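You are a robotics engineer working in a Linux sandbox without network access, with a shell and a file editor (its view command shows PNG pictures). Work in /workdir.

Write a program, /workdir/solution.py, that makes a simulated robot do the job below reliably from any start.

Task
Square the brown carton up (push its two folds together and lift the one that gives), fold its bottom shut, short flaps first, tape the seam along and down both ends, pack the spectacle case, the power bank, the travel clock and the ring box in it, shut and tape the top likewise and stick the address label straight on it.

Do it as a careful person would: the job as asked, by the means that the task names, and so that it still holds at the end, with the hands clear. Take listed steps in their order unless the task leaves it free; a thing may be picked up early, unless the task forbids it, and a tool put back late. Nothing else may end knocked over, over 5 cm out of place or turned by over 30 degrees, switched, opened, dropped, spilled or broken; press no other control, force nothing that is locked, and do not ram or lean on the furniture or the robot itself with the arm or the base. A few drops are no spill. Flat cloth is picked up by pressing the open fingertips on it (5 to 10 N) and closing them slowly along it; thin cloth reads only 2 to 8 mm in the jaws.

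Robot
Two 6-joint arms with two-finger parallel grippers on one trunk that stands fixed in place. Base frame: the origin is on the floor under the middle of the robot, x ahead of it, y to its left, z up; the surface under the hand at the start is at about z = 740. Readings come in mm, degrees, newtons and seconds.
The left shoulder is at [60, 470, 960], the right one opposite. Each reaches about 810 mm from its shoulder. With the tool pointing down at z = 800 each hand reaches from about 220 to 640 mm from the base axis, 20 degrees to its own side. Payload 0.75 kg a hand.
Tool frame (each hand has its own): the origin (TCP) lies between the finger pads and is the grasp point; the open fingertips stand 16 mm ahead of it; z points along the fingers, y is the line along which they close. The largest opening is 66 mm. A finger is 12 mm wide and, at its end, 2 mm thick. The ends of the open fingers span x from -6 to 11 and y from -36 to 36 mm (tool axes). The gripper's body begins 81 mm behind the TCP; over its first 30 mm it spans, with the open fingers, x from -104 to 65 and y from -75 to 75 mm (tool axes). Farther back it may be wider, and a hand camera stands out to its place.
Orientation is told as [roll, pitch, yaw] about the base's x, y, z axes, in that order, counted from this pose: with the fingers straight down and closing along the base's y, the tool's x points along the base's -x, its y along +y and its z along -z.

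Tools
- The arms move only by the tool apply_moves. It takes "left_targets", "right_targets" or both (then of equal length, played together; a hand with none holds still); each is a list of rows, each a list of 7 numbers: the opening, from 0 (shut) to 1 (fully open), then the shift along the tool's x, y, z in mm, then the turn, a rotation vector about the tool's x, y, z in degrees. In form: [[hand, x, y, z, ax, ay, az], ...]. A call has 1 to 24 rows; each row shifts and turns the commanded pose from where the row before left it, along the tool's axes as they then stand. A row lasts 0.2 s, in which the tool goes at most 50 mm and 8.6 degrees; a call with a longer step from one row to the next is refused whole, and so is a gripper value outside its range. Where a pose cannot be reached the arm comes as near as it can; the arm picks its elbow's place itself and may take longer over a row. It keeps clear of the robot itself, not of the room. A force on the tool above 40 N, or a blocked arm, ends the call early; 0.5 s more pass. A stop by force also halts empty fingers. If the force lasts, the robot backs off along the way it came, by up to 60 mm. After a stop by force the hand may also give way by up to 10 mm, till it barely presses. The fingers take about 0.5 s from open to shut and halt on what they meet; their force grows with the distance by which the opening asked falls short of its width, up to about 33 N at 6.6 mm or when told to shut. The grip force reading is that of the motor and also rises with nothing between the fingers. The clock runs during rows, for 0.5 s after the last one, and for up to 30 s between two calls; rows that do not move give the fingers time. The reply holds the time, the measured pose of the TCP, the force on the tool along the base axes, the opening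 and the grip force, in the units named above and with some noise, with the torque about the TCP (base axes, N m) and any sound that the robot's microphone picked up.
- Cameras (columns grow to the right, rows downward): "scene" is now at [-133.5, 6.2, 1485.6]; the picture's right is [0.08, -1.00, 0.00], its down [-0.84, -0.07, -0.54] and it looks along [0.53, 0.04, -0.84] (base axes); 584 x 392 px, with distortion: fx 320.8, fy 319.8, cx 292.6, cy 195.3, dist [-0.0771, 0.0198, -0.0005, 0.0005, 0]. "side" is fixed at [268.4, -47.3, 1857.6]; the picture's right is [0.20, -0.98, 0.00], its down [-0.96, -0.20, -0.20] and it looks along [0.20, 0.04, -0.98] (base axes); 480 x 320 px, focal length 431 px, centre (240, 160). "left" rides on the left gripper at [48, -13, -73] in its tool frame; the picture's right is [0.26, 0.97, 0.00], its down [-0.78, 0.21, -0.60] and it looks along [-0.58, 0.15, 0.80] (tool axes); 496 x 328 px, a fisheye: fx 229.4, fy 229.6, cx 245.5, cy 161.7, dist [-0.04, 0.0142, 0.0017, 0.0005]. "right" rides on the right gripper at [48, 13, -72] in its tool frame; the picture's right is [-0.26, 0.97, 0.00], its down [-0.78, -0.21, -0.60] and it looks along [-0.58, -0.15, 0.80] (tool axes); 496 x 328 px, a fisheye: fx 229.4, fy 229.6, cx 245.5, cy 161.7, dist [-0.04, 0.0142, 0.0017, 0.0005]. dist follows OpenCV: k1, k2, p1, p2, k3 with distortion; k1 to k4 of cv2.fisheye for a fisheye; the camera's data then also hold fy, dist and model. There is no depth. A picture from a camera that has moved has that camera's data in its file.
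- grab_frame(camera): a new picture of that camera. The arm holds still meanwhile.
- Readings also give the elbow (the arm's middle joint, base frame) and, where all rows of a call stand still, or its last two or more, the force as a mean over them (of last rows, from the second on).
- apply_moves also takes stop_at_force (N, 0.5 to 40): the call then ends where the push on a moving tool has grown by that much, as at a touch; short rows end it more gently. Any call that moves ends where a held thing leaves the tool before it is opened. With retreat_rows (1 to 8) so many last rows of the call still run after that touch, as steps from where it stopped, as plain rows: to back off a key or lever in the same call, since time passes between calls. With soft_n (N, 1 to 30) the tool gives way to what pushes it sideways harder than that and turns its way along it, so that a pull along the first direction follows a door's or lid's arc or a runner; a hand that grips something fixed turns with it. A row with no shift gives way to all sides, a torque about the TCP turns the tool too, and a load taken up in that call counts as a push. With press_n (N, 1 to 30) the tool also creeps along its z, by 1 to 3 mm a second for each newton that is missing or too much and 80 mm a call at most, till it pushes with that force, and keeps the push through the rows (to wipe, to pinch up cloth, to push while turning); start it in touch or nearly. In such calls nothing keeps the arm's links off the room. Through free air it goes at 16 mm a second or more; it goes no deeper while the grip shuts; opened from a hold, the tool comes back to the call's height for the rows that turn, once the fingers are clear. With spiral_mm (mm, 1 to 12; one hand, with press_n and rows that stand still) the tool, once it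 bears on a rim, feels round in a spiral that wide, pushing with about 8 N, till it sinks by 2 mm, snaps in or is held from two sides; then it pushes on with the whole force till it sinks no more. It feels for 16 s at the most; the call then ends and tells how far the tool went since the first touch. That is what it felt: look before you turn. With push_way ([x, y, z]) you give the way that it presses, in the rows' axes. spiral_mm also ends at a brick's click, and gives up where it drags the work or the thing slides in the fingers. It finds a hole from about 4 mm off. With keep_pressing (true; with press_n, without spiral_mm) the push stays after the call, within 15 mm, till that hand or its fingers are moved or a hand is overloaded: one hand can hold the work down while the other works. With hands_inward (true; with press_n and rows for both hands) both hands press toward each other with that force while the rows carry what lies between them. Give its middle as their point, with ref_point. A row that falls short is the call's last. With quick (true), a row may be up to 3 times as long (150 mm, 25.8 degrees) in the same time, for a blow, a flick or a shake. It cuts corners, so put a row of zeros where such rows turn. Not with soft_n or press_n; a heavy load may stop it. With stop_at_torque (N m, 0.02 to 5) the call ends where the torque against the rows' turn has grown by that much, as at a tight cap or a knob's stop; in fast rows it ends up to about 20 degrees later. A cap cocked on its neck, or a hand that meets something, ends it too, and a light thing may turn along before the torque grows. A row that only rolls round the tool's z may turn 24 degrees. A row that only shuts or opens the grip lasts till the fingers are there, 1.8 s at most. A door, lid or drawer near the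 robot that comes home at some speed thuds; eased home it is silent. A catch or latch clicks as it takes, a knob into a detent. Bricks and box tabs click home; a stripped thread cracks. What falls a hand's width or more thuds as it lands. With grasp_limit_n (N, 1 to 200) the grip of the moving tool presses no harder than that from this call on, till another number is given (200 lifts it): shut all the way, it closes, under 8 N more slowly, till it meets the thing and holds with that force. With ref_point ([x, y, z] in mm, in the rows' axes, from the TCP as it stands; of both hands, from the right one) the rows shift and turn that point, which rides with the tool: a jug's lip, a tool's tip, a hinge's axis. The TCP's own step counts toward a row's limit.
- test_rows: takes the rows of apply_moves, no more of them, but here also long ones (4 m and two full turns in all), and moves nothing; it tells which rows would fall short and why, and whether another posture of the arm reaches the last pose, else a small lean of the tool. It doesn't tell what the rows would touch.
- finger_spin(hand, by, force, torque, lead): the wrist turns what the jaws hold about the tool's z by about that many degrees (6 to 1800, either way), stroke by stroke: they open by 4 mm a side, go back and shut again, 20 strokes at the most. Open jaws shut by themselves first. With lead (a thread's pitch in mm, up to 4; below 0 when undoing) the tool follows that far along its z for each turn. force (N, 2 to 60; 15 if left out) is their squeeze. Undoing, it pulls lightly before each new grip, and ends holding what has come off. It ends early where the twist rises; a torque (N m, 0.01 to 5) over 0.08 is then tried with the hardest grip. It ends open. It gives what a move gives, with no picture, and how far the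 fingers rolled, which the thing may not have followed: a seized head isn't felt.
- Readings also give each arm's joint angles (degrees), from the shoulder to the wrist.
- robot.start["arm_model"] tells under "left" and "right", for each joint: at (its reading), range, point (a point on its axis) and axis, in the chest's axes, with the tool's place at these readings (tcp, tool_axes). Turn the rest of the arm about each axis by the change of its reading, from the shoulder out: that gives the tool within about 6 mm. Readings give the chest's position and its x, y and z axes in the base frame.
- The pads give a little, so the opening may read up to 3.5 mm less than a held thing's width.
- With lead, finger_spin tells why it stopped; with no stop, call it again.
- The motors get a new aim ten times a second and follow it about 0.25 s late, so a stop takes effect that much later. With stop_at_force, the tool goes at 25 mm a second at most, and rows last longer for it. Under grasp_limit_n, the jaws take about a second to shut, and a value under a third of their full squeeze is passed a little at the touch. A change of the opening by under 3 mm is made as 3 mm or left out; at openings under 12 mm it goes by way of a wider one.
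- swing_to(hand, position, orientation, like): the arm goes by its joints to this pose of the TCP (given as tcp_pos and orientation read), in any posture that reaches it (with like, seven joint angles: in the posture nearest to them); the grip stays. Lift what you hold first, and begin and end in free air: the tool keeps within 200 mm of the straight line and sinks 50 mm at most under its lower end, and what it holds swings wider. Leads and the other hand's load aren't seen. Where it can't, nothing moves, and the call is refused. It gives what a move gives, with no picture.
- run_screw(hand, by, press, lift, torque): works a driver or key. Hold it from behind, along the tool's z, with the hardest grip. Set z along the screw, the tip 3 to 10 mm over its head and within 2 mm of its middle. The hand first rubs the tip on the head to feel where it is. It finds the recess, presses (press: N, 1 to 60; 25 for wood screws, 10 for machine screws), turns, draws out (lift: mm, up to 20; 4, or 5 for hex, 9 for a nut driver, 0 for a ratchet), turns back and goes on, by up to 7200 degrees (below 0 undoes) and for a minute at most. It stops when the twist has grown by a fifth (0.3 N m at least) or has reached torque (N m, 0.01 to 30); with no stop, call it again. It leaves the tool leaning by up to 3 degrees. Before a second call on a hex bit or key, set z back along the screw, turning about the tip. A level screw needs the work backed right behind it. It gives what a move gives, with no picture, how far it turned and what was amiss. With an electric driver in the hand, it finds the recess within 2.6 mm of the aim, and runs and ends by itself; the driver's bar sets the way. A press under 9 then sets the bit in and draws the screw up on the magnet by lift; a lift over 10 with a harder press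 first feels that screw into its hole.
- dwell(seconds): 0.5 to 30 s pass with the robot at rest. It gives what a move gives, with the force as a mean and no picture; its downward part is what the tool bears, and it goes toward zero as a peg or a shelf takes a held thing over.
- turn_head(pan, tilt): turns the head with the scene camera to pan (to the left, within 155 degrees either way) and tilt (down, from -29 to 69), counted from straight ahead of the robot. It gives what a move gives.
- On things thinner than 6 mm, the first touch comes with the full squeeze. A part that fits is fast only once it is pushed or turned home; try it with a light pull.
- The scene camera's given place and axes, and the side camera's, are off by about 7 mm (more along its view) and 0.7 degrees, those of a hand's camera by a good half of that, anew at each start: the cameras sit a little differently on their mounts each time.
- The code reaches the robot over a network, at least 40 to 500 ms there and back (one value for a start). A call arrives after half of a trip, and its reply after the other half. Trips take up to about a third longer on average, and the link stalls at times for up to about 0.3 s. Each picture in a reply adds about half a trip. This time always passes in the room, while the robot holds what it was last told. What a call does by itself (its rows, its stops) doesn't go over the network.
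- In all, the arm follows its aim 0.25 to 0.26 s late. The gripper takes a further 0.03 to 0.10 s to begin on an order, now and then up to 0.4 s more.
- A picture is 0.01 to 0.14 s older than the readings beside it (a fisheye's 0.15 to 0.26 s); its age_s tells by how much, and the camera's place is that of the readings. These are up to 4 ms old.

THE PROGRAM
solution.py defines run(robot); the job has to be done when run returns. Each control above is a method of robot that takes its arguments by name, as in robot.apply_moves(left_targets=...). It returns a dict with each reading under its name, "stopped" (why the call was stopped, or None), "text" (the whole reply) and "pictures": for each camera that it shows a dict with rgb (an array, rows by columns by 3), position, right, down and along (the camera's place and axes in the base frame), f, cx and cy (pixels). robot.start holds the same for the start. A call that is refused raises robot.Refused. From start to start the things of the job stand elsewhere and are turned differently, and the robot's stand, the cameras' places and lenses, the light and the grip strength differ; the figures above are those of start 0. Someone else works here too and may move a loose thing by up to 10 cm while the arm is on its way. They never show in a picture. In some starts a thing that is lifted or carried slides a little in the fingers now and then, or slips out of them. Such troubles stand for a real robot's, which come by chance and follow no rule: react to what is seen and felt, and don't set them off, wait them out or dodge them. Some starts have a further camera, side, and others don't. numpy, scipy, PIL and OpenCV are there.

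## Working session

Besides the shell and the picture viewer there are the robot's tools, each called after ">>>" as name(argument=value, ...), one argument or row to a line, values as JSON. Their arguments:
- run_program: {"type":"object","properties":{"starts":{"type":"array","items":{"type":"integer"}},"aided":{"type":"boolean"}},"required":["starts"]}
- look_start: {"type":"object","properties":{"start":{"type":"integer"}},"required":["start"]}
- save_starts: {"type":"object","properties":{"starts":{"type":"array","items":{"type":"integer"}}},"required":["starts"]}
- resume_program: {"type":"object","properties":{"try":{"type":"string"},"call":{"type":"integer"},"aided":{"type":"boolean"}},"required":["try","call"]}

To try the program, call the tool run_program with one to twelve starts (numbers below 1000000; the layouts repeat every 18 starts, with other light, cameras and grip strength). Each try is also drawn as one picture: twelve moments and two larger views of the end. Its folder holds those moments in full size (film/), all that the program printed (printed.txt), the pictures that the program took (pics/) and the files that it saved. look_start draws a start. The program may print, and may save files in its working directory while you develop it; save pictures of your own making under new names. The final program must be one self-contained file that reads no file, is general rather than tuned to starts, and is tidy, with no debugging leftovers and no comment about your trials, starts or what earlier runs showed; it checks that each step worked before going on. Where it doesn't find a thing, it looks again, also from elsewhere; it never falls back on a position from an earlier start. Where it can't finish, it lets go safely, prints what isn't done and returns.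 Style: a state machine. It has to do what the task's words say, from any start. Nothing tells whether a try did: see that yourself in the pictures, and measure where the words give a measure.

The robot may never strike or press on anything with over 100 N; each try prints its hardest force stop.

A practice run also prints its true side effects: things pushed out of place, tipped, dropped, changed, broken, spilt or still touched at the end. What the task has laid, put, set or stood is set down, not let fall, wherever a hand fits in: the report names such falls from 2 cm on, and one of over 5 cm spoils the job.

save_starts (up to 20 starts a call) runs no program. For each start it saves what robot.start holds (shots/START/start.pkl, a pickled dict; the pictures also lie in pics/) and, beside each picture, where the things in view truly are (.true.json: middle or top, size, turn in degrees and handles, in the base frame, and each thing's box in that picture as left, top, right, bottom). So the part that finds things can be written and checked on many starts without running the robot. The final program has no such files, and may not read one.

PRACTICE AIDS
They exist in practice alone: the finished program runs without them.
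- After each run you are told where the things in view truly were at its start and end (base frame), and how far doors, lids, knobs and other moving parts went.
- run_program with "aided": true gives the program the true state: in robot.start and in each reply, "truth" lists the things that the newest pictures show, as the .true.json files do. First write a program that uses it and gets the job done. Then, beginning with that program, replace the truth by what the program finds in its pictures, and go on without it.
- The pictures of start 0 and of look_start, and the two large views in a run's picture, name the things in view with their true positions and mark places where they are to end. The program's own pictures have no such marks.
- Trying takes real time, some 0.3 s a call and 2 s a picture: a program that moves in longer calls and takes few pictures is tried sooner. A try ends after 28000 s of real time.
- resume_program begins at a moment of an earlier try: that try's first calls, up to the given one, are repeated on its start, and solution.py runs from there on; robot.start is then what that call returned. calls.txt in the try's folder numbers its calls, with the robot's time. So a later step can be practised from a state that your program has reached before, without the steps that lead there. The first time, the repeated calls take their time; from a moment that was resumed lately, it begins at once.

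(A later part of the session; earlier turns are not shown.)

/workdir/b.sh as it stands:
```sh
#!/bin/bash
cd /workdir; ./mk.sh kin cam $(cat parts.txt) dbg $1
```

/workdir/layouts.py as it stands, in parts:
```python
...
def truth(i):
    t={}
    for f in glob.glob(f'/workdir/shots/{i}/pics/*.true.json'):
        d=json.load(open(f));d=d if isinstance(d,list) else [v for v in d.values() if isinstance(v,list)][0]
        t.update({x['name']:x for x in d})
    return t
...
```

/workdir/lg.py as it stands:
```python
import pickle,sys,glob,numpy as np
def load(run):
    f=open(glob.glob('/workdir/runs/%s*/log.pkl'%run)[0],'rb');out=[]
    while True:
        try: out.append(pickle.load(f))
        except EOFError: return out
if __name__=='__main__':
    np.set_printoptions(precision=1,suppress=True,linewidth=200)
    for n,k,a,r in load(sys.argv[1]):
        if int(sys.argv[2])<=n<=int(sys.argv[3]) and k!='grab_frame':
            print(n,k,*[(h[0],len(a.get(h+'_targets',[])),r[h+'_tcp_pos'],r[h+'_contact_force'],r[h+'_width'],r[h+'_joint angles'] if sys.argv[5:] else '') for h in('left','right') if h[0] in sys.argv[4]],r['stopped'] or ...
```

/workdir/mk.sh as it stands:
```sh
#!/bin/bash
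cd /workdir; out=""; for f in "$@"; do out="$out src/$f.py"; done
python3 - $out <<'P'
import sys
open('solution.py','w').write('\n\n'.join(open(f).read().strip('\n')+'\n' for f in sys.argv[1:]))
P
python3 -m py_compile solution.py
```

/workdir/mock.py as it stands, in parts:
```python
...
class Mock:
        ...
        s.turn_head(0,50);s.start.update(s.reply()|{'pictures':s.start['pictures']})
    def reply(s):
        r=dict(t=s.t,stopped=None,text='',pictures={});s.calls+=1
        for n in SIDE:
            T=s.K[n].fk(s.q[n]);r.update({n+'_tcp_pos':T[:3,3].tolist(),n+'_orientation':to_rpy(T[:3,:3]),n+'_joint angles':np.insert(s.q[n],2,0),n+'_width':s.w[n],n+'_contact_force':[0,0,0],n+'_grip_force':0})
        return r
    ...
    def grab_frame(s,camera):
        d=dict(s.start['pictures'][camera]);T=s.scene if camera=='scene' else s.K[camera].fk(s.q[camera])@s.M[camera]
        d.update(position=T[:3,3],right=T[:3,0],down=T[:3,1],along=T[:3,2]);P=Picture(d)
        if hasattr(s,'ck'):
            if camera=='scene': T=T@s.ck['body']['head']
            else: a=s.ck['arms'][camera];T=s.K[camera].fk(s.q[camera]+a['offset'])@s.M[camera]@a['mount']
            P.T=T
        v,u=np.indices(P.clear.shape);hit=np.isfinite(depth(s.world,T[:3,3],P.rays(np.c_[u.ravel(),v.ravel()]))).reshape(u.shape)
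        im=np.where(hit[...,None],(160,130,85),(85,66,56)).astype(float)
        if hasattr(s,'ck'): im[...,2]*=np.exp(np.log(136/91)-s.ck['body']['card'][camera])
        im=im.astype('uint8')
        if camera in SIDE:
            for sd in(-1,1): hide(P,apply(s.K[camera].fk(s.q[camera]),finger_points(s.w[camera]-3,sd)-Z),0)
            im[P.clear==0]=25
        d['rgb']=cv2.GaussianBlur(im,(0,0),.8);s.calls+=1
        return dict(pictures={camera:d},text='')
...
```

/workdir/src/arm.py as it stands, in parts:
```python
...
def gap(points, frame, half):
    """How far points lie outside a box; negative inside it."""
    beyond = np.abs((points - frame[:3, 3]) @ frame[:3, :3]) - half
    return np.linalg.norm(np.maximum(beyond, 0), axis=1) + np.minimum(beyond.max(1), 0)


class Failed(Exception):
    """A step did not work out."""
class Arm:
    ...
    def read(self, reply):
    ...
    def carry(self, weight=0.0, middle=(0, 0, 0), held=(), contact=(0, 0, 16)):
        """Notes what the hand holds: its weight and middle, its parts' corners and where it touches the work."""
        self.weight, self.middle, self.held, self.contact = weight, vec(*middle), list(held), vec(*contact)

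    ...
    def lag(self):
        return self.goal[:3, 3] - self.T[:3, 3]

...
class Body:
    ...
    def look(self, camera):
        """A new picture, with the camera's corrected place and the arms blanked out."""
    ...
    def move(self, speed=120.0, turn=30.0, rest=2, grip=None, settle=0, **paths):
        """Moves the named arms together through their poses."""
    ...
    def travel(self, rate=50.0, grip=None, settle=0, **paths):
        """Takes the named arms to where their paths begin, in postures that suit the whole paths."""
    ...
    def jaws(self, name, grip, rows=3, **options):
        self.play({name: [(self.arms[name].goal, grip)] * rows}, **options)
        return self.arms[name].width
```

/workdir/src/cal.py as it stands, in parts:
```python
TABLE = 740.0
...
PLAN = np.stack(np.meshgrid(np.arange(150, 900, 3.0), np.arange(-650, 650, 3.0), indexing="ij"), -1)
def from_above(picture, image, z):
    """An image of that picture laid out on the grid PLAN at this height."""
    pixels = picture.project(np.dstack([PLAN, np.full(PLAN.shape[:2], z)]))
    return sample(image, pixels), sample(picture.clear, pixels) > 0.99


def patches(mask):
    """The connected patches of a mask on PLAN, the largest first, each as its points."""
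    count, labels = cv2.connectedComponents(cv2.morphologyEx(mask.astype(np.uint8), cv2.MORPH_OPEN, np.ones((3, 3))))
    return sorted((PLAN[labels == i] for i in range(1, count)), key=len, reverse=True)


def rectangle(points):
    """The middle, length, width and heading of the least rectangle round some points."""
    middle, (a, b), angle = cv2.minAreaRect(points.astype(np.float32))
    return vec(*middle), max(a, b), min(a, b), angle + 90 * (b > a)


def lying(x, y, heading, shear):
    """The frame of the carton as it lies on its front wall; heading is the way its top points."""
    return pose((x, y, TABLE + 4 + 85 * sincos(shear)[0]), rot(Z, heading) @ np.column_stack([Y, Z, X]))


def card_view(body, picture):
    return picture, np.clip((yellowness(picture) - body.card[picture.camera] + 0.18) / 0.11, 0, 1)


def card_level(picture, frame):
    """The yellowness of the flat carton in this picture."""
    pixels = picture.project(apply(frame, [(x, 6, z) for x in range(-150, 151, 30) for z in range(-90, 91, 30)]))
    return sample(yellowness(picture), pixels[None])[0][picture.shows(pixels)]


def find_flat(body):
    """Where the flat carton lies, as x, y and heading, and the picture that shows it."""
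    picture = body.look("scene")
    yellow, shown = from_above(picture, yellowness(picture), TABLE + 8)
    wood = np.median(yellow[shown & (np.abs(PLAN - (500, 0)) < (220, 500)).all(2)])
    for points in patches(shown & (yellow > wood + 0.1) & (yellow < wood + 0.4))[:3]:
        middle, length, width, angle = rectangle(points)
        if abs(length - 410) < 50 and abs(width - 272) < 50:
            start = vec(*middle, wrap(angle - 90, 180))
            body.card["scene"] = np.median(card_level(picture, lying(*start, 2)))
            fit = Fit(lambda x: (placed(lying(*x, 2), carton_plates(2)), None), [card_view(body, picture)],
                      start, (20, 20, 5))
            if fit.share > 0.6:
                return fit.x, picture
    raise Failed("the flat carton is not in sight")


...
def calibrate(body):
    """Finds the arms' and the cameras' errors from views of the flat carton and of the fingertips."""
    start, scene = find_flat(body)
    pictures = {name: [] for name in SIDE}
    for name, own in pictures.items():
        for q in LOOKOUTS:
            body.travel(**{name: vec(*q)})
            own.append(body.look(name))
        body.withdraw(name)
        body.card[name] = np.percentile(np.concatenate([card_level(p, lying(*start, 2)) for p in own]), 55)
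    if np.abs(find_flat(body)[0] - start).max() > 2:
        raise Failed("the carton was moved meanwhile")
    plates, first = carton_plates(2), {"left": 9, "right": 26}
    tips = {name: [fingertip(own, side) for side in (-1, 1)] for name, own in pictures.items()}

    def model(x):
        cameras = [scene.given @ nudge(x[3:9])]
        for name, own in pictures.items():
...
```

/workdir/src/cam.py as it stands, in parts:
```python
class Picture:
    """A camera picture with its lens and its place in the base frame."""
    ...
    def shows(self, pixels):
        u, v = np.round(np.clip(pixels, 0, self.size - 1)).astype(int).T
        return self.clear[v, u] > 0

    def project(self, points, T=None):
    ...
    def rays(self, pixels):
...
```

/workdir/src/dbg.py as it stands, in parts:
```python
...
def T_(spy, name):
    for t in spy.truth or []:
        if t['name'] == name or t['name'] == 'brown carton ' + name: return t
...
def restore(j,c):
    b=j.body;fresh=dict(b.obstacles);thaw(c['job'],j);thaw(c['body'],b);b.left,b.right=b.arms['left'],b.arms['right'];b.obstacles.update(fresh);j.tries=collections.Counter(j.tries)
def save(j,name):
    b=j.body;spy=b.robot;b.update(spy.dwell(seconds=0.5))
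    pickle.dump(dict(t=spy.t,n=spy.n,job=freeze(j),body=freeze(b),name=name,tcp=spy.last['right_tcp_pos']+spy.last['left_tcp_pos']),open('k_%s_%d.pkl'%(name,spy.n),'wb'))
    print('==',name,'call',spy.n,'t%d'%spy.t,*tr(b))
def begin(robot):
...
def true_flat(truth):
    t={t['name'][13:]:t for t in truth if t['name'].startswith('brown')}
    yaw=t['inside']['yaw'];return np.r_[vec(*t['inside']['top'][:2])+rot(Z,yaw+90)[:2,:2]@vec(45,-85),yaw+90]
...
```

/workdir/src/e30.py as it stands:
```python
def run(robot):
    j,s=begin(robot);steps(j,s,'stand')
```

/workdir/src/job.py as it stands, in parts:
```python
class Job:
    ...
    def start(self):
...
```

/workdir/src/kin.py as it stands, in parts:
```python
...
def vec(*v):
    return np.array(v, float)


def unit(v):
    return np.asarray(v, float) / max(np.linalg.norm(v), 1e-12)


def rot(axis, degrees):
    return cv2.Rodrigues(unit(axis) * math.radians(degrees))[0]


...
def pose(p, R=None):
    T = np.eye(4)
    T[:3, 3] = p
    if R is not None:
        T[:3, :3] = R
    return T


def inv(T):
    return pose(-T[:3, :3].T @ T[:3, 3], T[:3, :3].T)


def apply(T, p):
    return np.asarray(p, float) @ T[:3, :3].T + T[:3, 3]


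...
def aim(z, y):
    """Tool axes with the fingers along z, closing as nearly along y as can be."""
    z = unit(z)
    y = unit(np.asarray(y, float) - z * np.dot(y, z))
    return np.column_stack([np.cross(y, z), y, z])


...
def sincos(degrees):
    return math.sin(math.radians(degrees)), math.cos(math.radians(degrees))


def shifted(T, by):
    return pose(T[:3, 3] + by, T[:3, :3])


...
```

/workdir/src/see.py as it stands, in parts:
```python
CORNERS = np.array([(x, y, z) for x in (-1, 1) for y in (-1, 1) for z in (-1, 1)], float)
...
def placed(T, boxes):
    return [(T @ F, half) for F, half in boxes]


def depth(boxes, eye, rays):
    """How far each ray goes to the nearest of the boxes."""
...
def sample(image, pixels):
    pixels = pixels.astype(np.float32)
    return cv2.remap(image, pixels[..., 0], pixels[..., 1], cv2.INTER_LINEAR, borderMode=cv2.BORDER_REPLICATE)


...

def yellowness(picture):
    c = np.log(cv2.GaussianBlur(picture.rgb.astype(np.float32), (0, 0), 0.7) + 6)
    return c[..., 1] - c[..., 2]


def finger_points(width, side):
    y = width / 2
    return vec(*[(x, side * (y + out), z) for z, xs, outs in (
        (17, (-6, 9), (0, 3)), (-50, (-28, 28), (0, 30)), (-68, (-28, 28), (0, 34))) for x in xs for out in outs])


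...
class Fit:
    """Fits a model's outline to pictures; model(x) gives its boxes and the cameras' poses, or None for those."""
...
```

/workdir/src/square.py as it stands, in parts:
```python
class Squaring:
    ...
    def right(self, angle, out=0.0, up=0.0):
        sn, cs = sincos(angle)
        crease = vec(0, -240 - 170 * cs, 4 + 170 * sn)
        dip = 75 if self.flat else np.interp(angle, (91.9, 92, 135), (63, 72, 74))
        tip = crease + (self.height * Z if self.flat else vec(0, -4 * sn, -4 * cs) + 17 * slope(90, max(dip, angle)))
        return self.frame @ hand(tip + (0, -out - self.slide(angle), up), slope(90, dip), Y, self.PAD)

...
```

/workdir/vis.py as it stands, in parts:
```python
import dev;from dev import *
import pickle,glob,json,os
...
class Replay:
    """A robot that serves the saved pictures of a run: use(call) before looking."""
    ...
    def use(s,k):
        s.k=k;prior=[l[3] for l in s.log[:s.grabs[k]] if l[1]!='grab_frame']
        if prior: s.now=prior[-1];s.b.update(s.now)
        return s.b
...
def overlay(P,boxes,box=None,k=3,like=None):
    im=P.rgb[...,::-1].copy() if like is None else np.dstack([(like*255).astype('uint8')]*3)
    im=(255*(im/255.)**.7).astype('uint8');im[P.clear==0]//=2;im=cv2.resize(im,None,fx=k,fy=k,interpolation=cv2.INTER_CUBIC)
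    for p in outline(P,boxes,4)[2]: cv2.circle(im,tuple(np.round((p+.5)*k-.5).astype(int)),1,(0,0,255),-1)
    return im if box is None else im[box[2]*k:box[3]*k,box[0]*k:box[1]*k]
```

View /workdir/v/m.png

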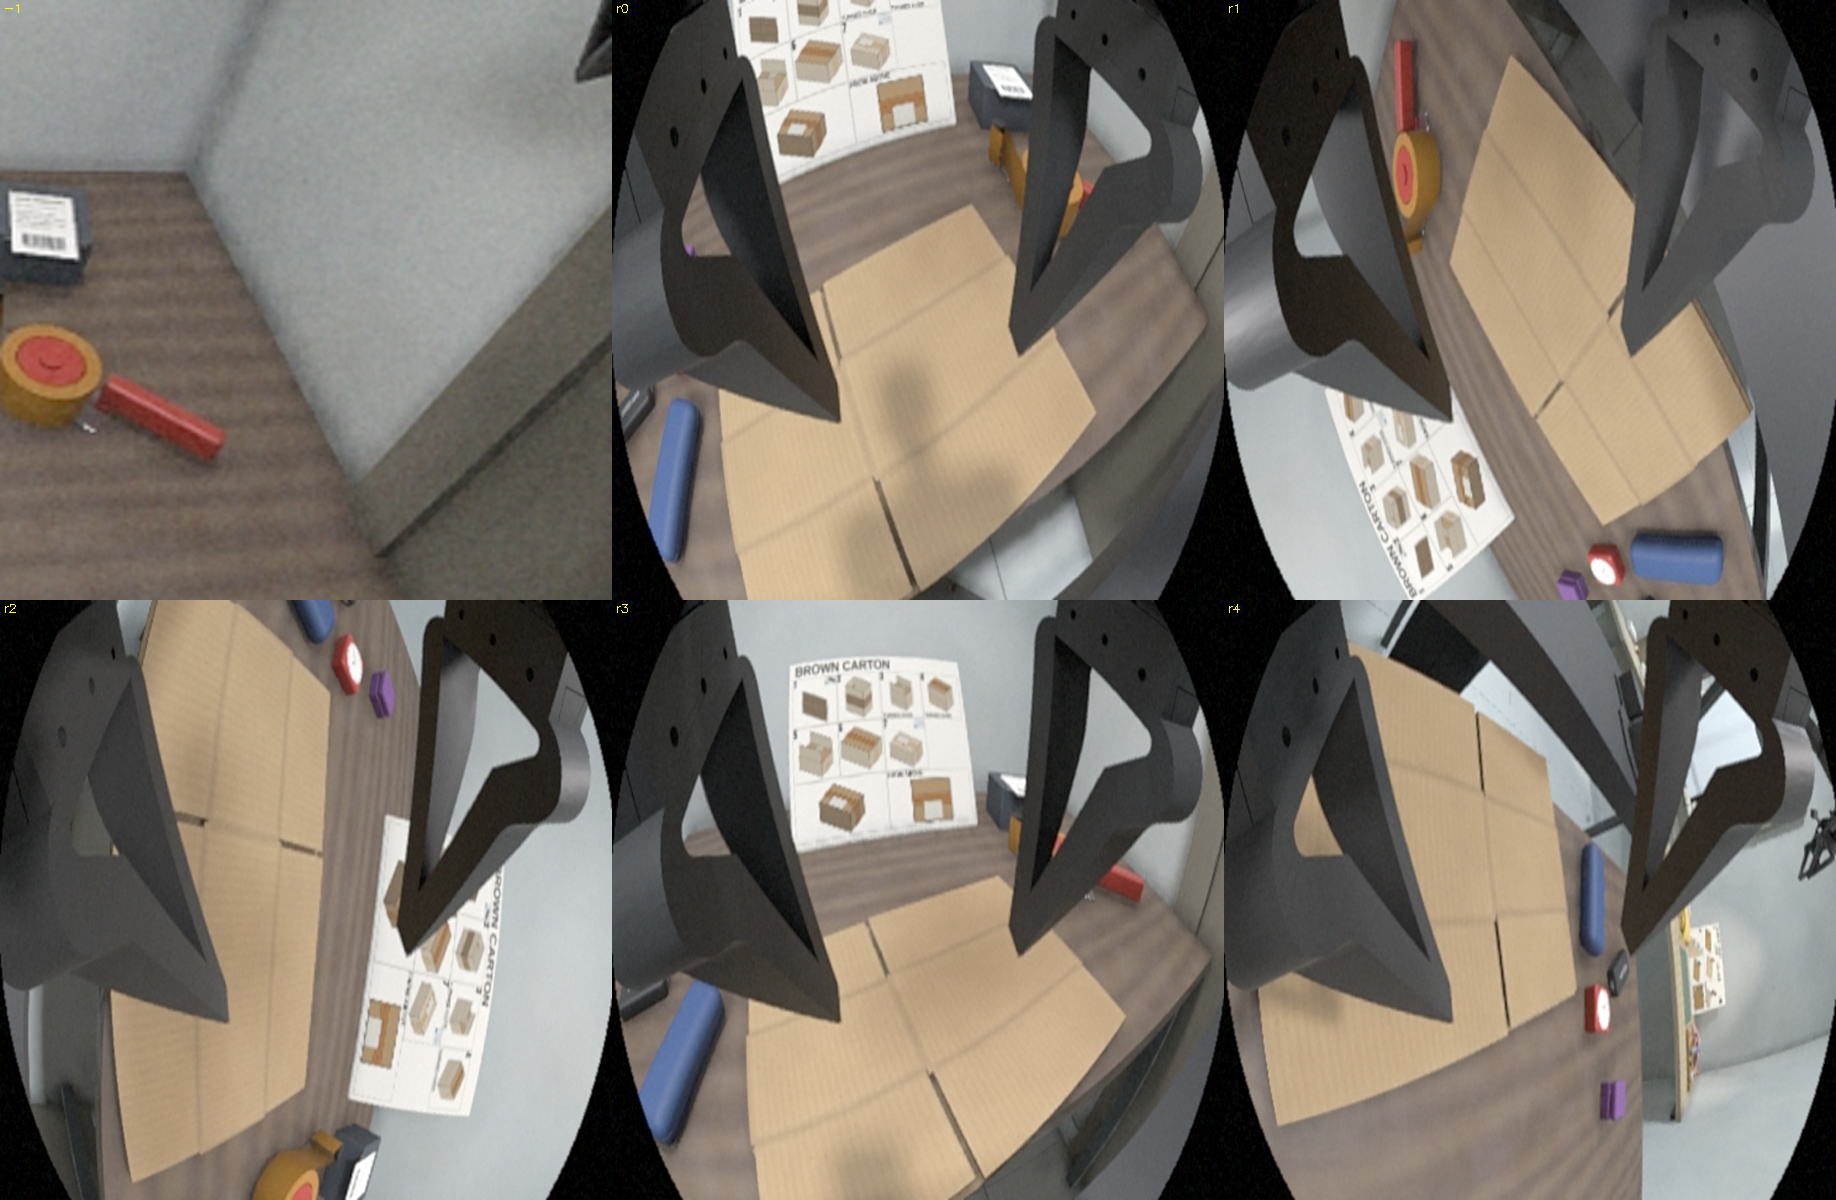

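```bash
cd /workdir && cat chk.py | head -30; cat > t2.py <<'P'
from vis import *
from layouts import truth
rows={}
for i in range(18):
    st=pickle.load(open(f'shots/{i}/start.pkl','rb'));t=truth(i)
    for cam in ('scene','side'):
        if cam not in st['pictures']: continue
        P=Picture(st['pictures'][cam]);c=np.log(cv2.GaussianBlur(P.rgb.astype(np.float32),(0,0),.7)+6);tint=np.dstack([c[...,0]-c[...,1],c[...,1]-c[...,2],c.mean(2)])
        def at(pts):
            px=P.project(pts);px=px[P.shows(px)]
            if not len(px): return np.full(3,np.nan)
            v=sample(tint,px[None])[0];return np.median(v,0)
        f=true_flat(list(t.values()));px=P.project(apply(lying(*f,2),[(x,6,z) for x in range(-150,151,15) for z in range(-90,91,15)]));v=sample(tint,px[None])[0];v=v[v[:,2]>np.percentile(v[:,2],70)];card=np.median(v,0)
        pts={'table':[(x,y,740) for x in(270,650,690) for y in range(-200,500,40)]}
        for n in('spectacle case','power bank','travel clock','ring box','address label'):
            if n in t: pts[n]=vec(*t[n]['centre'])+(0,0,t[n]['size'][2]/2)+CORNERS*(5,5,0)
        if 'red tape gun' in t:
            g=t['red tape gun'];G=pose(g['handles'][0],rot(Z,g['yaw']));pts['handle']=apply(G,[(a,0,10) for a in(-30,0,30)]);pts['roll']=apply(G,[(127+46*math.cos(k),27+46*math.sin(k),20) for k in range(7)]);pts['hub']=apply(G,[(127,27,25)])
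        for n,p in pts.items(): rows.setdefault(n,[]).append(at(p)-card)
        rows.setdefault('card',[]).append(card)
np.set_printoptions(precision=2)
for n,v in rows.items(): print(n,*np.nanpercentile(v,(0,15,50,85,100),axis=0).T)
P
python3 t2.py
```

```text
from vis import *
KL,KR=Kinematics('left'),Kinematics('right')
table [-0.07 -0.06 -0.05 -0.04 -0.03] [-0.22 -0.21 -0.2  -0.19 -0.18] [-0.61 -0.54 -0.49 -0.42 -0.39]
spectacle case [-0.5  -0.46 -0.43 -0.38 -0.16] [-0.77 -0.74 -0.72 -0.68 -0.31] [-0.75 -0.57 -0.42 -0.34 -0.12]
power bank [-0.25 -0.22 -0.2  -0.19 -0.07] [-0.36 -0.35 -0.33 -0.31 -0.19] [-1.2  -1.   -0.66 -0.5  -0.37]
travel clock [-0.23 -0.21 -0.19 -0.14 -0.04] [-0.32 -0.31 -0.3  -0.29 -0.16] [-1.27  0.03  0.48  0.57  0.63]
ring box [-0.2   0.09  0.23  0.24  0.25] [-0.93 -0.91 -0.9  -0.68 -0.15] [-0.81 -0.58 -0.29 -0.23 -0.12]
address label [-0.23 -0.2  -0.18 -0.17 -0.11] [-0.37 -0.31 -0.29 -0.28 -0.23] [-1.44 -0.57  0.45  0.49  0.55]
handle [-0.21  0.61  0.67  0.83  0.99] [-0.3  -0.25 -0.24 -0.18 -0.12] [-1.25 -0.9  -0.47 -0.38 -0.31]
roll [-0.19  0.2   0.23  0.27  0.35] [-0.28  0.09  0.3   0.39  0.44] [-1.31 -0.56 -0.43 -0.35 -0.19]
hub [-0.18  0.71  0.84  0.9   0.98] [-0.32 -0.24 -0.2  -0.18 -0.17] [-0.8  -0.65 -0.53 -0.43 -0.25]
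card [0.11 0.17 0.21 0.24 0.32] [0.23 0.31 0.33 0.36 0.42] [4.66 4.77 4.86 5.   5.18]
```

```bash
cd /workdir && python3 - <<'P'
s=open('src/see.py').read()
old=s[s.index("def yellowness"):s.index("def finger_points")]
s=s.replace(old,'''def tint(picture):
    """Redness, yellowness and lightness as logarithms, on which the light has little bearing."""
    c = np.log(cv2.GaussianBlur(picture.rgb.astype(np.float32), (0, 0), 0.7) + 6)
    return np.dstack([c[..., 0] - c[..., 1], c[..., 1] - c[..., 2], c.mean(2)])


def ramp(value, low, high):
    return np.clip((value - low) / (high - low), 0, 1).astype(np.float32)


def prism(frame, radius, half, pairs=8):
    """A cylinder about the frame's z as boxes."""
    side = radius * math.tan(math.pi / 2 / pairs)
    return [(frame @ pose((0, 0, 0), rot(Z, 180 * k / pairs)), vec(radius, side, half)) for k in range(pairs)]


''')
open('src/see.py','w').write(s)
s=open('src/cal.py').read()
s=s.replace('''def card_view(body, picture):
    return picture, np.clip((yellowness(picture) - body.card[picture.camera] + 0.18) / 0.11, 0, 1)
''','''def against_card(body, picture):
    """A picture's redness, yellowness and lightness, counted from those of the card."""
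    return np.moveaxis(tint(picture) - body.card[picture.camera], 2, 0)


def card_view(body, picture):
    return picture, ramp(against_card(body, picture)[1], -0.18, -0.07)
''')
s=s.replace('"""The yellowness of the flat carton in this picture."""','"""The flat carton\'s tint at some points of this picture."""').replace("sample(yellowness(picture), pixels[None])","sample(tint(picture), pixels[None])")
s=s.replace("from_above(picture, yellowness(picture), TABLE + 8)","from_above(picture, tint(picture)[..., 1], TABLE + 8)").replace("np.median(card_level(picture, lying(*start, 2)))","np.median(card_level(picture, lying(*start, 2)), 0)").replace("for p in own]), 55)","for p in own]), 55, 0)")
open('src/cal.py','w').write(s)
s=open('src/dbg.py').read()
s=s.replace("j.tries=collections.Counter(j.tries)","j.tries=collections.Counter(j.tries);b.card={k:v if np.ndim(v) else vec(.21,v,4.86) for k,v in b.card.items()}")
open('src/dbg.py','w').write(s)
s=open('mock.py').read()
s=s.replace("im[...,2]*=np.exp(np.log(136/91)-s.ck['body']['card'][camera])","im[...,2]*=np.exp(np.log(136/91)-np.ravel(s.ck['body']['card'][camera])[:2][-1])")
s=s.replace("        im=im.astype('uint8')\n","""        far=depth(s.world,T[:3,3],P.rays(np.c_[u.ravel(),v.ravel()]))
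        for boxes,col in getattr(s,'others',dict)().values():
            d2=depth(boxes,T[:3,3],P.rays(np.c_[u.ravel(),v.ravel()]));im[(d2<far).reshape(u.shape)]=col;far=np.minimum(far,d2)
        im=im.astype('uint8')
""")
s=s.replace("    def reply(s):","""    def others(s):
        if not hasattr(s,'things'):
            s.things={};t={x['name']:x for x in s.start['truth']};g=t.get('red tape gun',dict(handles=[(400,-480,769)],yaw=50));s.gun=pose(g['handles'][0],rot(Z,g['yaw']))
        G=s.body.right.T@s.body.grasp if s.body.right.weight>3 else s.gun
        return s.things|dict(handle=(placed(G,GUN[:1]),(170,60,52)),roll=(placed(G,GUN[1:]),(170,105,40)))
    def reply(s):""")
open('mock.py','w').write(s)
P
cat > src/gun.py <<'P'
GUN = [(pose((0, 0, 0)), vec(63.5, 11, 16))] + prism(pose((127, 27, 0)), 54.5, 24.5)
GUN_GRIP = pose((45, 0, 0), aim((1, 0, -1), (0, -1, 0)))


def gun_view(body, picture):
    red, yellow, _ = against_card(body, picture)
    return picture, ramp(red + yellow, -0.05, 0.25)


def gun_lying(x, y, yaw):
    return pose((x, y, TABLE + 29), rot(Z, yaw))


def see_gun(body, camera, guess=None):
    """Where the tape gun lies: the middle of its handle and the way to its nose."""
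    view = gun_view(body, body.look(camera))
    if guess is None:
        red, shown = from_above(view[0], against_card(body, view[0])[0], TABLE + 48)
        found = [rectangle(points) for points in patches(shown & (red > 0.42) & (PLAN[..., 1] < -100))[:4]]
        pairs = [(handle, hub) for handle in found for hub in found if 100 < handle[1] < 170 and handle[2] < 55
                 and hub[2] > 45 and 100 < np.linalg.norm(hub[0] - handle[0]) < 160]
        if not pairs:
            raise Failed("the tape gun is not in sight")
        middle, (dx, dy) = pairs[0][0][0], pairs[0][1][0] - pairs[0][0][0]
        guess = vec(*middle, math.degrees(math.atan2(dy, dx)) - 12)
    reaches = (8, 5, 3, 3) if camera == "scene" else (24, 12, 6, 3)
    fit = Fit(lambda x: (placed(gun_lying(*x), GUN), None), [view], guess, (10, 10, 5), reaches)
    print('  gun', camera, fit.x.round(1), '%.2f/%d' % (fit.share, fit.agreed))
    if fit.share < 0.4:
        raise Failed("the tape gun is not where it should be")
    return fit.x
P
echo "see arm cal carton square carry fold gun job" > parts.txt
cat > t1.py <<'P'
from vis import *
from layouts import truth
ims=[]
for run in('069_start12','069_start0','069_start2'):
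    r=Replay(run);k=[i for i,f in enumerate(r.files) if 'scene' in f][2];b=r.use(k);x=see_gun(b,'scene');g=truth(int(run[9:])).get('red tape gun');print(g and (g['handles'],g['yaw']))
    P=b.look('scene');u,v=P.project(apply(gun_lying(*x),(90,0,0)))[0].astype(int);ims.append(overlay(P,placed(gun_lying(*x),GUN),(u-65,u+65,v-50,v+50),4))
cv2.imwrite('v/m.png',np.hstack(ims))
P
python3 t1.py
```

```text
Traceback (most recent call last):
  File "/workdir/t1.py", line 5, in <module>
    r=Replay(run);k=[i for i,f in enumerate(r.files) if 'scene' in f][2];b=r.use(k);x=see_gun(b,'scene');g=truth(int(run[9:])).get('red tape gun');print(g and (g['handles'],g['yaw']))
                                                                                      ~~~~~~~^^^^^^^^^^^
  File "/workdir/src/gun.py", line 23, in see_gun
    raise Failed("the tape gun is not in sight")
dev.Failed: the tape gun is not in sight
```

View /workdir/v/m.png

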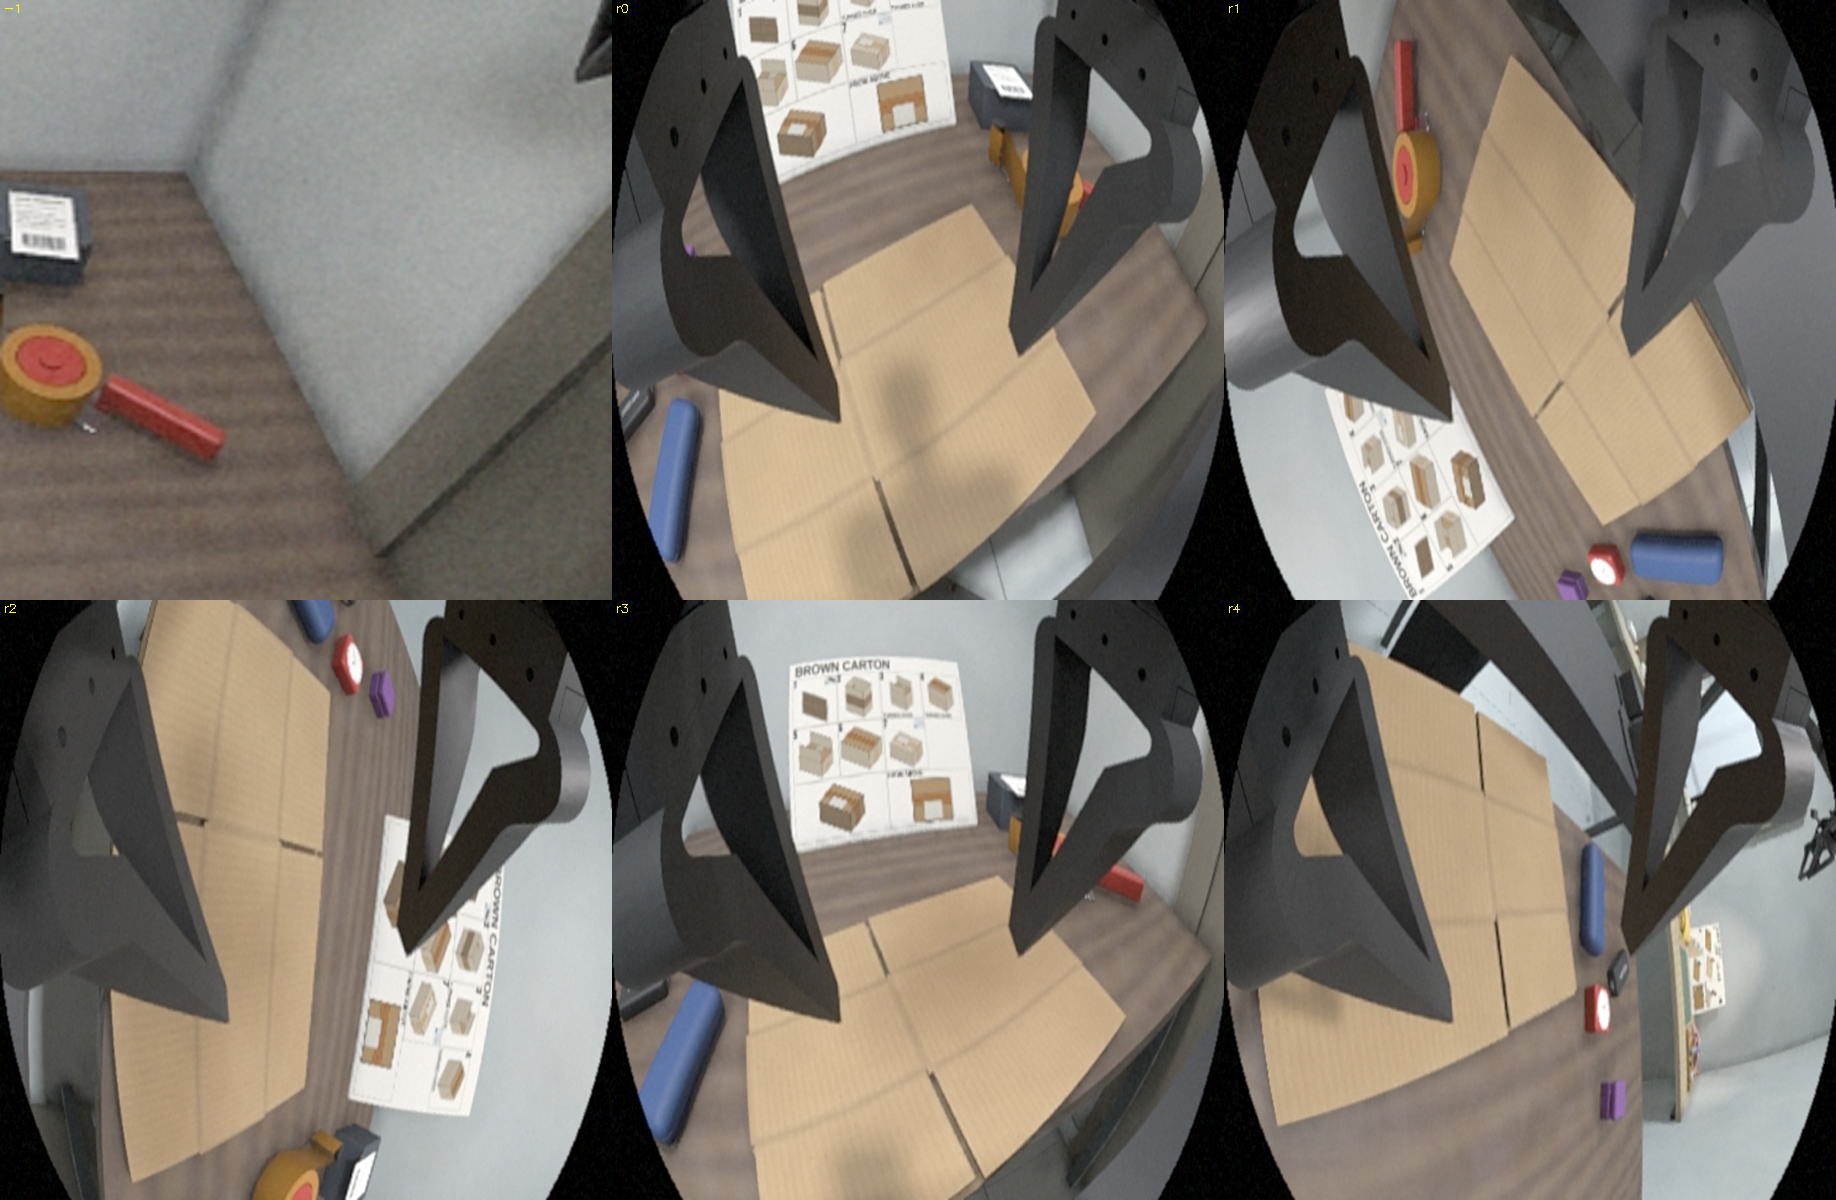

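```bash
cd /workdir && python3 - <<'P'
s=open('src/cal.py').read()
s=s.replace('''def lying(x, y, heading, shear):''','''def locate(view, boxes, z, yaws, allowed=True):
    """Where, at this height, the boxes' footprint stands out best in a view: x, y, yaw and the contrast."""
    likeness, shown = from_above(*view, z)
    reach = int(max(np.linalg.norm(F[:2, 3]) + np.linalg.norm(half[:2]) for F, half in boxes) / 3) + 9
    grid = np.stack(np.meshgrid(*[np.arange(-reach, reach + 1) * 3.0] * 2, [0], indexing="ij"), -1)[:, :, 0]
    best = []
    for yaw in yaws:
        out = np.min([gap((grid @ rot(Z, yaw)).reshape(-1, 3), *box) for box in boxes], 0).reshape(grid.shape[:2])
        inside, round_it = out < 0, (out > 9) & (out < 22)
        kernel = inside / inside.sum() - round_it / round_it.sum()
        score = cv2.filter2D(likeness * shown, -1, kernel, borderType=cv2.BORDER_CONSTANT) * allowed
        best.append((score.max(), *PLAN.reshape(-1, 2)[score.argmax()], yaw))
    return np.roll(max(best), -1)


def lying(x, y, heading, shear):''')
open('src/cal.py','w').write(s)
s=open('src/gun.py').read()
old=s[s.index("        red, shown = from_above"):s.index("    reaches = (8")]
s=s.replace(old,"        guess = locate(view, GUN, TABLE + 35, range(0, 360, 6), PLAN[..., 1] < -150)[:3]\n")
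open('src/gun.py','w').write(s)
P
sed -i 's/^import dev;/import os;os.path.exists("\/workdir\/v\/m.png") and os.remove("\/workdir\/v\/m.png")\nimport dev;/' vis.py; time python3 t1.py
```

```text
  gun scene [ 465.9 -445.6   49.8] 0.88/45
([[457.0, -448.0, 769.0]], 50.0)
  gun scene [ 563.5 -327.6  186.7] 0.65/30
([[373.0, -480.0, 769.0]], 49.0)
  gun scene [ 584.1 -348.6  177.7] 0.70/23
None
real	0m5.562s
user	0m5.435s
sys	0m0.162s
```

View /workdir/v/m.png

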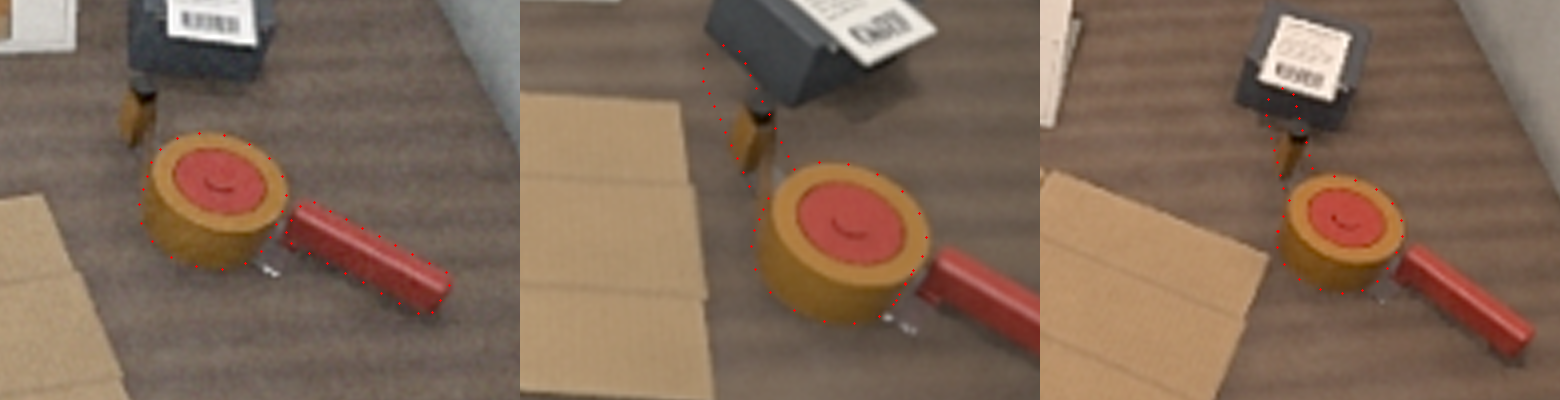

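```bash
cd /workdir && python3 - <<'P'
s=open('src/gun.py').read()
s=s.replace("        guess = locate(view, GUN, TABLE + 35, range(0, 360, 6), PLAN[..., 1] < -150)[:3]\n","""        red = view[0], ramp(against_card(body, view[0])[0], 0.3, 0.55)
        guess = locate(red, GUN[:1] + prism(pose((127, 27, 0)), 36, 1, 3), TABLE + 45, range(0, 360, 6),
                       PLAN[..., 1] < -150)[:3]
""")
open('src/gun.py','w').write(s)
P
time python3 t1.py
cat > src/tape.py <<'P'
ROLLER = vec(242, -31, 0)
GUN_PARTS = [vec((-64, 0, 0), (64, 0, 0)).repeat(8, 0) + 16 * np.tile(CORNERS, (2, 1)),
             vec(127, 27, 0) + CORNERS * (50, 50, 27), vec(215, -20, 0) + CORNERS * (42, 26, 29)]


def gun_at(rim, x, z, lean, y=0.0):
    """The gun with its roller at a place on the seam's plane and its handle leaning ahead."""
    sn, cs = sincos(lean)
    nose = vec(-sn, 0, -cs)
    return rim @ pose((x, y, z), np.column_stack([nose, np.cross(Y, nose), Y])) @ pose(-ROLLER)
P
echo "see arm cal carton square carry fold gun tape job" > parts.txt
cat > src/e31.py <<'P'
def run(robot):
    j,s=begin(robot);b=j.body;L,R=b.left,b.right;c=j.carton
    x=see_gun(b,'scene');G=gun_lying(*x)@GUN_GRIP;print(T_(b.robot,'red tape gun'))
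    b.travel(right=[shifted(G,90*Z),G],grip=1);x=see_gun(b,'right',x);G=gun_lying(*x)@GUN_GRIP
    b.move(right=shifted(G,40*Z),speed=60);b.look('right')
    b.move(right=G,speed=40,settle=1.5);b.look('right')
    print(b.jaws('right',0,6));b.look('right');b.grasp=inv(GUN_GRIP)
    R.carry(4,apply(b.grasp,(105,8,0)),[apply(b.grasp,p) for p in GUN_PARTS],apply(b.grasp,ROLLER))
    b.move(right=shifted(G,40*Z),speed=25);b.move(right=shifted(G,120*Z),speed=50);print(R.lag(),R.force);b.look('right')
    P=lambda *a:gun_at(c.rim,*a)@GUN_GRIP
    b.travel(right=[P(-175,-40,0),P(-130,10,0),P(110,10,10),P(130,0,65),P(130,-60,65)],rate=35);print(R.lag(),R.force);b.look('right');b.look('scene')
    save(j,'gun')
    N=(R.T@b.grasp)@pose(ROLLER)
    for eye in ((30,-10,130),(60,-110,70),(10,110,60)):
        e=apply(N,eye);d=unit(N[:3,3]-e);print(e,d)
P
./b.sh e31; python3 mock.py 069_start12 192
```

```text
  gun scene [ 466.1 -445.7   49.9] 0.88/45
([[457.0, -448.0, 769.0]], 50.0)
  gun scene [ 375.9 -481.9   48. ] 0.81/48
([[373.0, -480.0, 769.0]], 49.0)
  gun scene [ 374.5 -470.8   38.4] 0.86/38
None
resumed 069_start12/k_tape_192.pkl 0.8
  gun scene [ 370.5 -535.    48.2] 0.18/4
real	0m3.409s
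user	0m3.410s
sys	0m0.162s
Traceback (most recent call last):
  File "/workdir/mock.py", line 66, in <module>
    G['run'](m);print('mock done t=%.0f calls=%d'%(m.t,m.calls))
    ~~~~~~~~^^^
  File "solution.py", line 1391, in run
    x=see_gun(b,'scene');G=gun_lying(*x)@GUN_GRIP;print(T_(b.robot,'red tape gun'))
  File "solution.py", line 1213, in see_gun
    raise Failed("the tape gun is not where it should be")
Failed: the tape gun is not where it should be
```

```bash
cd /workdir && sed -n '/def grab_frame/,/return dict/p' mock.py; grep -n "def others" -A5 mock.py; python3 -c "
import json;d=json.load(open('shots/12/pics/000_scene.true.json'));d=d if isinstance(d,list) else [v for v in d.values() if isinstance(v,list)][0];print([x['name'] for x in d])"
```

```text
    def grab_frame(s,camera):
        d=dict(s.start['pictures'][camera]);T=s.scene if camera=='scene' else s.K[camera].fk(s.q[camera])@s.M[camera]
        d.update(position=T[:3,3],right=T[:3,0],down=T[:3,1],along=T[:3,2]);P=Picture(d)
        if hasattr(s,'ck'):
            if camera=='scene': T=T@s.ck['body']['head']
            else: a=s.ck['arms'][camera];T=s.K[camera].fk(s.q[camera]+a['offset'])@s.M[camera]@a['mount']
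            P.T=T
        v,u=np.indices(P.clear.shape);hit=np.isfinite(depth(s.world,T[:3,3],P.rays(np.c_[u.ravel(),v.ravel()]))).reshape(u.shape)
        im=np.where(hit[...,None],(160,130,85),(85,66,56)).astype(float)
        if hasattr(s,'ck'): im[...,2]*=np.exp(np.log(136/91)-np.ravel(s.ck['body']['card'][camera])[:2][-1])
        far=depth(s.world,T[:3,3],P.rays(np.c_[u.ravel(),v.ravel()]))
        for boxes,col in getattr(s,'others',dict)().values():
            d2=depth(boxes,T[:3,3],P.rays(np.c_[u.ravel(),v.ravel()]));im[(d2<far).reshape(u.shape)]=col;far=np.minimum(far,d2)
        im=im.astype('uint8')
        if camera in SIDE:
            for sd in(-1,1): hide(P,apply(s.K[camera].fk(s.q[camera]),finger_points(s.w[camera]-3,sd)-Z),0)
            im[P.clear==0]=25
        d['rgb']=cv2.GaussianBlur(im,(0,0),.8);s.calls+=1
        return dict(pictures={camera:d},text='')
18:    def others(s):
19-        if not hasattr(s,'things'):
20-            s.things={};t={x['name']:x for x in s.start['truth']};g=t.get('red tape gun',dict(handles=[(400,-480,769)],yaw=50));s.gun=pose(g['handles'][0],rot(Z,g['yaw']))
21-        G=s.body.right.T@s.body.grasp if s.body.right.weight>3 else s.gun
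22-        return s.things|dict(handle=(placed(G,GUN[:1]),(170,60,52)),roll=(placed(G,GUN[1:]),(170,105,40)))
23-    def reply(s):
['brown carton', 'spectacle case', 'brown carton inside', 'power bank', 'travel clock', 'ring box', 'address label', 'brown carton back bottom flap', 'brown carton front bottom flap', 'brown carton back wall', 'brown carton left bottom flap', 'brown carton left wall', 'brown carton back top flap', 'brown carton front top flap', 'brown carton left top flap', 'red tape gun']
```

```bash
cd /workdir && sed -i "s/roll=(placed(G,GUN\[1:\]),(170,105,40)))/roll=(placed(G,GUN[1:]),(170,105,40)),hub=(placed(G,prism(pose((127,27,0)),36,26,3)),(170,60,52)))/" mock.py && sed -i '/N=(R.T@b.grasp)/,$d' src/e31.py && ./b.sh e31; python3 mock.py 069_start12 192
```

```text
resumed 069_start12/k_tape_192.pkl 0.8
  gun scene [ 457.  -447.8   49.8] 1.00/52
{'name': 'red tape gun', 'centre': [503.0, -365.0, 769.0], 'size': [307.0, 125.0, 58.0], 'yaw': 50.0, 'tilt': 0, 'foot_top_z': [740.0, 798.0], 'handles': [[457.0, -448.0, 769.0]], 'box': [418, 172, 504, 234]}
  gun right [ 456.4 -446.9   50. ] 1.00/134
2.5
[ 0.3 -0.2  0.1] [0. 0. 0.]
[ 0.1 -0.1 -0. ] [0. 0. 0.]
== gun call 218 t539 2 ([353, 62, 742], -79, 0)
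mock done t=540 calls=28
```

>>> resume_program(
  try="069_start12",
  call=192,
)

```text
start 12: the program ran to its end; ended at 558 s after 27 calls; force stops 0; side effects: parcel gun is still touched; picture: runs/073_start12/film.png
truly, at the start (base frame, mm): brown carton middle [353.0, 62.0, 742.0], turned -79.0 degrees; spectacle case middle [350.0, 266.0, 757.0], turned -17.0 degrees; brown carton inside top [309.0, 54.0, 828.0], turned -79.0 degrees; power bank middle [438.0, 388.0, 751.0], turned -66.0 degrees; travel clock middle [487.0, 261.0, 753.0], turned 83.0 degrees; ring box middle [609.0, 309.0, 757.0], turned 79.0 degrees; address label middle [725.0, -362.0, 815.0], turned -100.0 degrees; brown carton back bottom flap middle [293.0, -122.0, 752.0], turned to 0.0 degrees (shut 90.0, open 0.0); brown carton front bottom flap middle [261.0, 45.0, 742.0], turned to 0.0 degrees (shut 90.0, open 0.0); brown carton back wall middle [385.0, -105.0, 752.0], turned to 178.0 degrees (shut 90.0, open 0.0); brown carton left bottom flap middle [258.0, 80.0, 749.0], turned to 0.0 degrees (shut 90.0, open 0.0); brown carton left wall middle [347.0, 97.0, 749.0], turned to 2.0 degrees (shut 90.0, open 0.0); brown carton back top flap middle [477.0, -87.0, 752.0], turned to 0.0 degrees (shut 90.0, open 0.0); brown carton front top flap middle [445.0, 80.0, 742.0], turned to 0.0 degrees (shut 90.0, open 0.0); brown carton left top flap middle [435.0, 113.0, 749.0], turned to 0.0 degrees (shut 90.0, open 0.0); red tape gun middle [503.0, -365.0, 769.0], turned 50.0 degrees
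truly, at the end (base frame, mm): brown carton middle [345.0, -130.0, 876.0], turned -32.0 degrees; spectacle case middle [350.0, 266.0, 757.0], turned -17.0 degrees; power bank middle [438.0, 388.0, 751.0], turned -66.0 degrees; travel clock middle [487.0, 261.0, 753.0], turned 83.0 degrees; ring box middle [609.0, 309.0, 757.0], turned 79.0 degrees; address label middle [725.0, -362.0, 815.0], turned -100.0 degrees; red tape gun middle [583.0, -173.0, 1042.0], turned 64.0 degrees; brown carton right bottom flap middle [458.0, -99.0, 924.0], turned to 89.2 degrees (shut 90.0, open 0.0); brown carton right wall middle [495.0, -122.0, 876.0], turned to 89.9 degrees (shut 90.0, open 0.0); brown carton back bottom flap middle [420.0, -13.0, 953.0], turned to 53.5 degrees (shut 90.0, open 0.0); brown carton front bottom flap middle [364.0, -101.0, 953.0], turned to 53.5 degrees (shut 90.0, open 0.0); brown carton back wall middle [438.0, 17.0, 876.0], turned to 90.1 degrees (shut 90.0, open 0.0); brown carton right top flap middle [495.0, -122.0, 787.0], turned to -0.0 degrees (shut 90.0, open 0.0); brown carton left bottom flap middle [325.0, -15.0, 923.0], turned to 89.8 degrees (shut 90.0, open 0.0); brown carton back top flap middle [438.0, 16.0, 783.0], turned to 0.5 degrees (shut 90.0, open 0.0); brown carton front top flap middle [346.0, -129.0, 783.0], turned to 1.8 degrees (shut 90.0, open 0.0)
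truly, parts that move: brown carton back bottom flap turns from 90 (shut) to 0 (open) degrees: 0 at the start, 0 to 90.4 on the way, 53.5 at the end; brown carton front bottom flap turns from 90 (shut) to 0 (open) degrees: 0 at the start, 0 to 90.4 on the way, 53.5 at the end; brown carton back wall turns from 90 (shut) to 0 (open) degrees: 178 at the start, 45 to 178 on the way, 90.1 at the end; brown carton left bottom flap turns from 90 (shut) to 0 (open) degrees: 0 at the start, -0.5 to 147.3 on the way, 89.8 at the end; brown carton left wall turns from 90 (shut) to 0 (open) degrees: 2 at the start, 2 to 135 on the way, 89.9 at the end; brown carton back top flap turns from 90 (shut) to 0 (open) degrees: 0 at the start, -0.1 to 2.1 on the way, 0.5 at the end; brown carton front top flap turns from 90 (shut) to 0 (open) degrees: 0 at the start, -0.1 to 2.4 on the way, 1.8 at the end; brown carton left top flap turns from 90 (shut) to 0 (open) degrees: 0 at the start, 0 to 0 on the way, 0 at the end
resumed 069_start12/k_tape_192.pkl 0.3
  gun scene [ 465.9 -445.9   50. ] 0.84/43
None
  gun right [ 463.8 -442.7   50.6] 0.48/61
21.8
[ 1.4 -1.4  2.9] [-3.   0.8 -6.1]
[-0.3  1.4 -0.7] [ 3.3  1.3 -1. ]
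== gun call 219 t558  None
```

```bash
cd /workdir; cat > t1.py <<'P'
from vis import *
r=Replay('073');G=gun_lying(463.8,-442.7,50.6);ims=[]
for k in range(1,8):
    b=r.use(k);b.right.held=[];cam='scene' if k==7 else 'right';P=b.look(cam)
    if k>3: G=b.right.T@inv(GUN_GRIP)
    if k in(1,3,4,6): ims.append(cv2.resize(overlay(P,placed(G,GUN),None,2),(620,410)))
    if k==7: u,v=P.project(apply(G,(130,0,0)))[0].astype(int);ims.append(overlay(P,placed(G,GUN+prism(pose(ROLLER),12.5,25,3)),(u-95,u+60,v-60,v+42),4)[:410]);ims[-1]=cv2.resize(ims[-1],(620,410))
    if k==1: ims.append(cv2.resize(overlay(P,placed(G,GUN),None,2,gun_view(b,P)[1]),(620,410)))
cv2.imwrite('v/m.png',np.vstack([np.hstack(ims[:3]),np.hstack(ims[3:])]))
P
python3 t1.py
```

```text
(no output)
```

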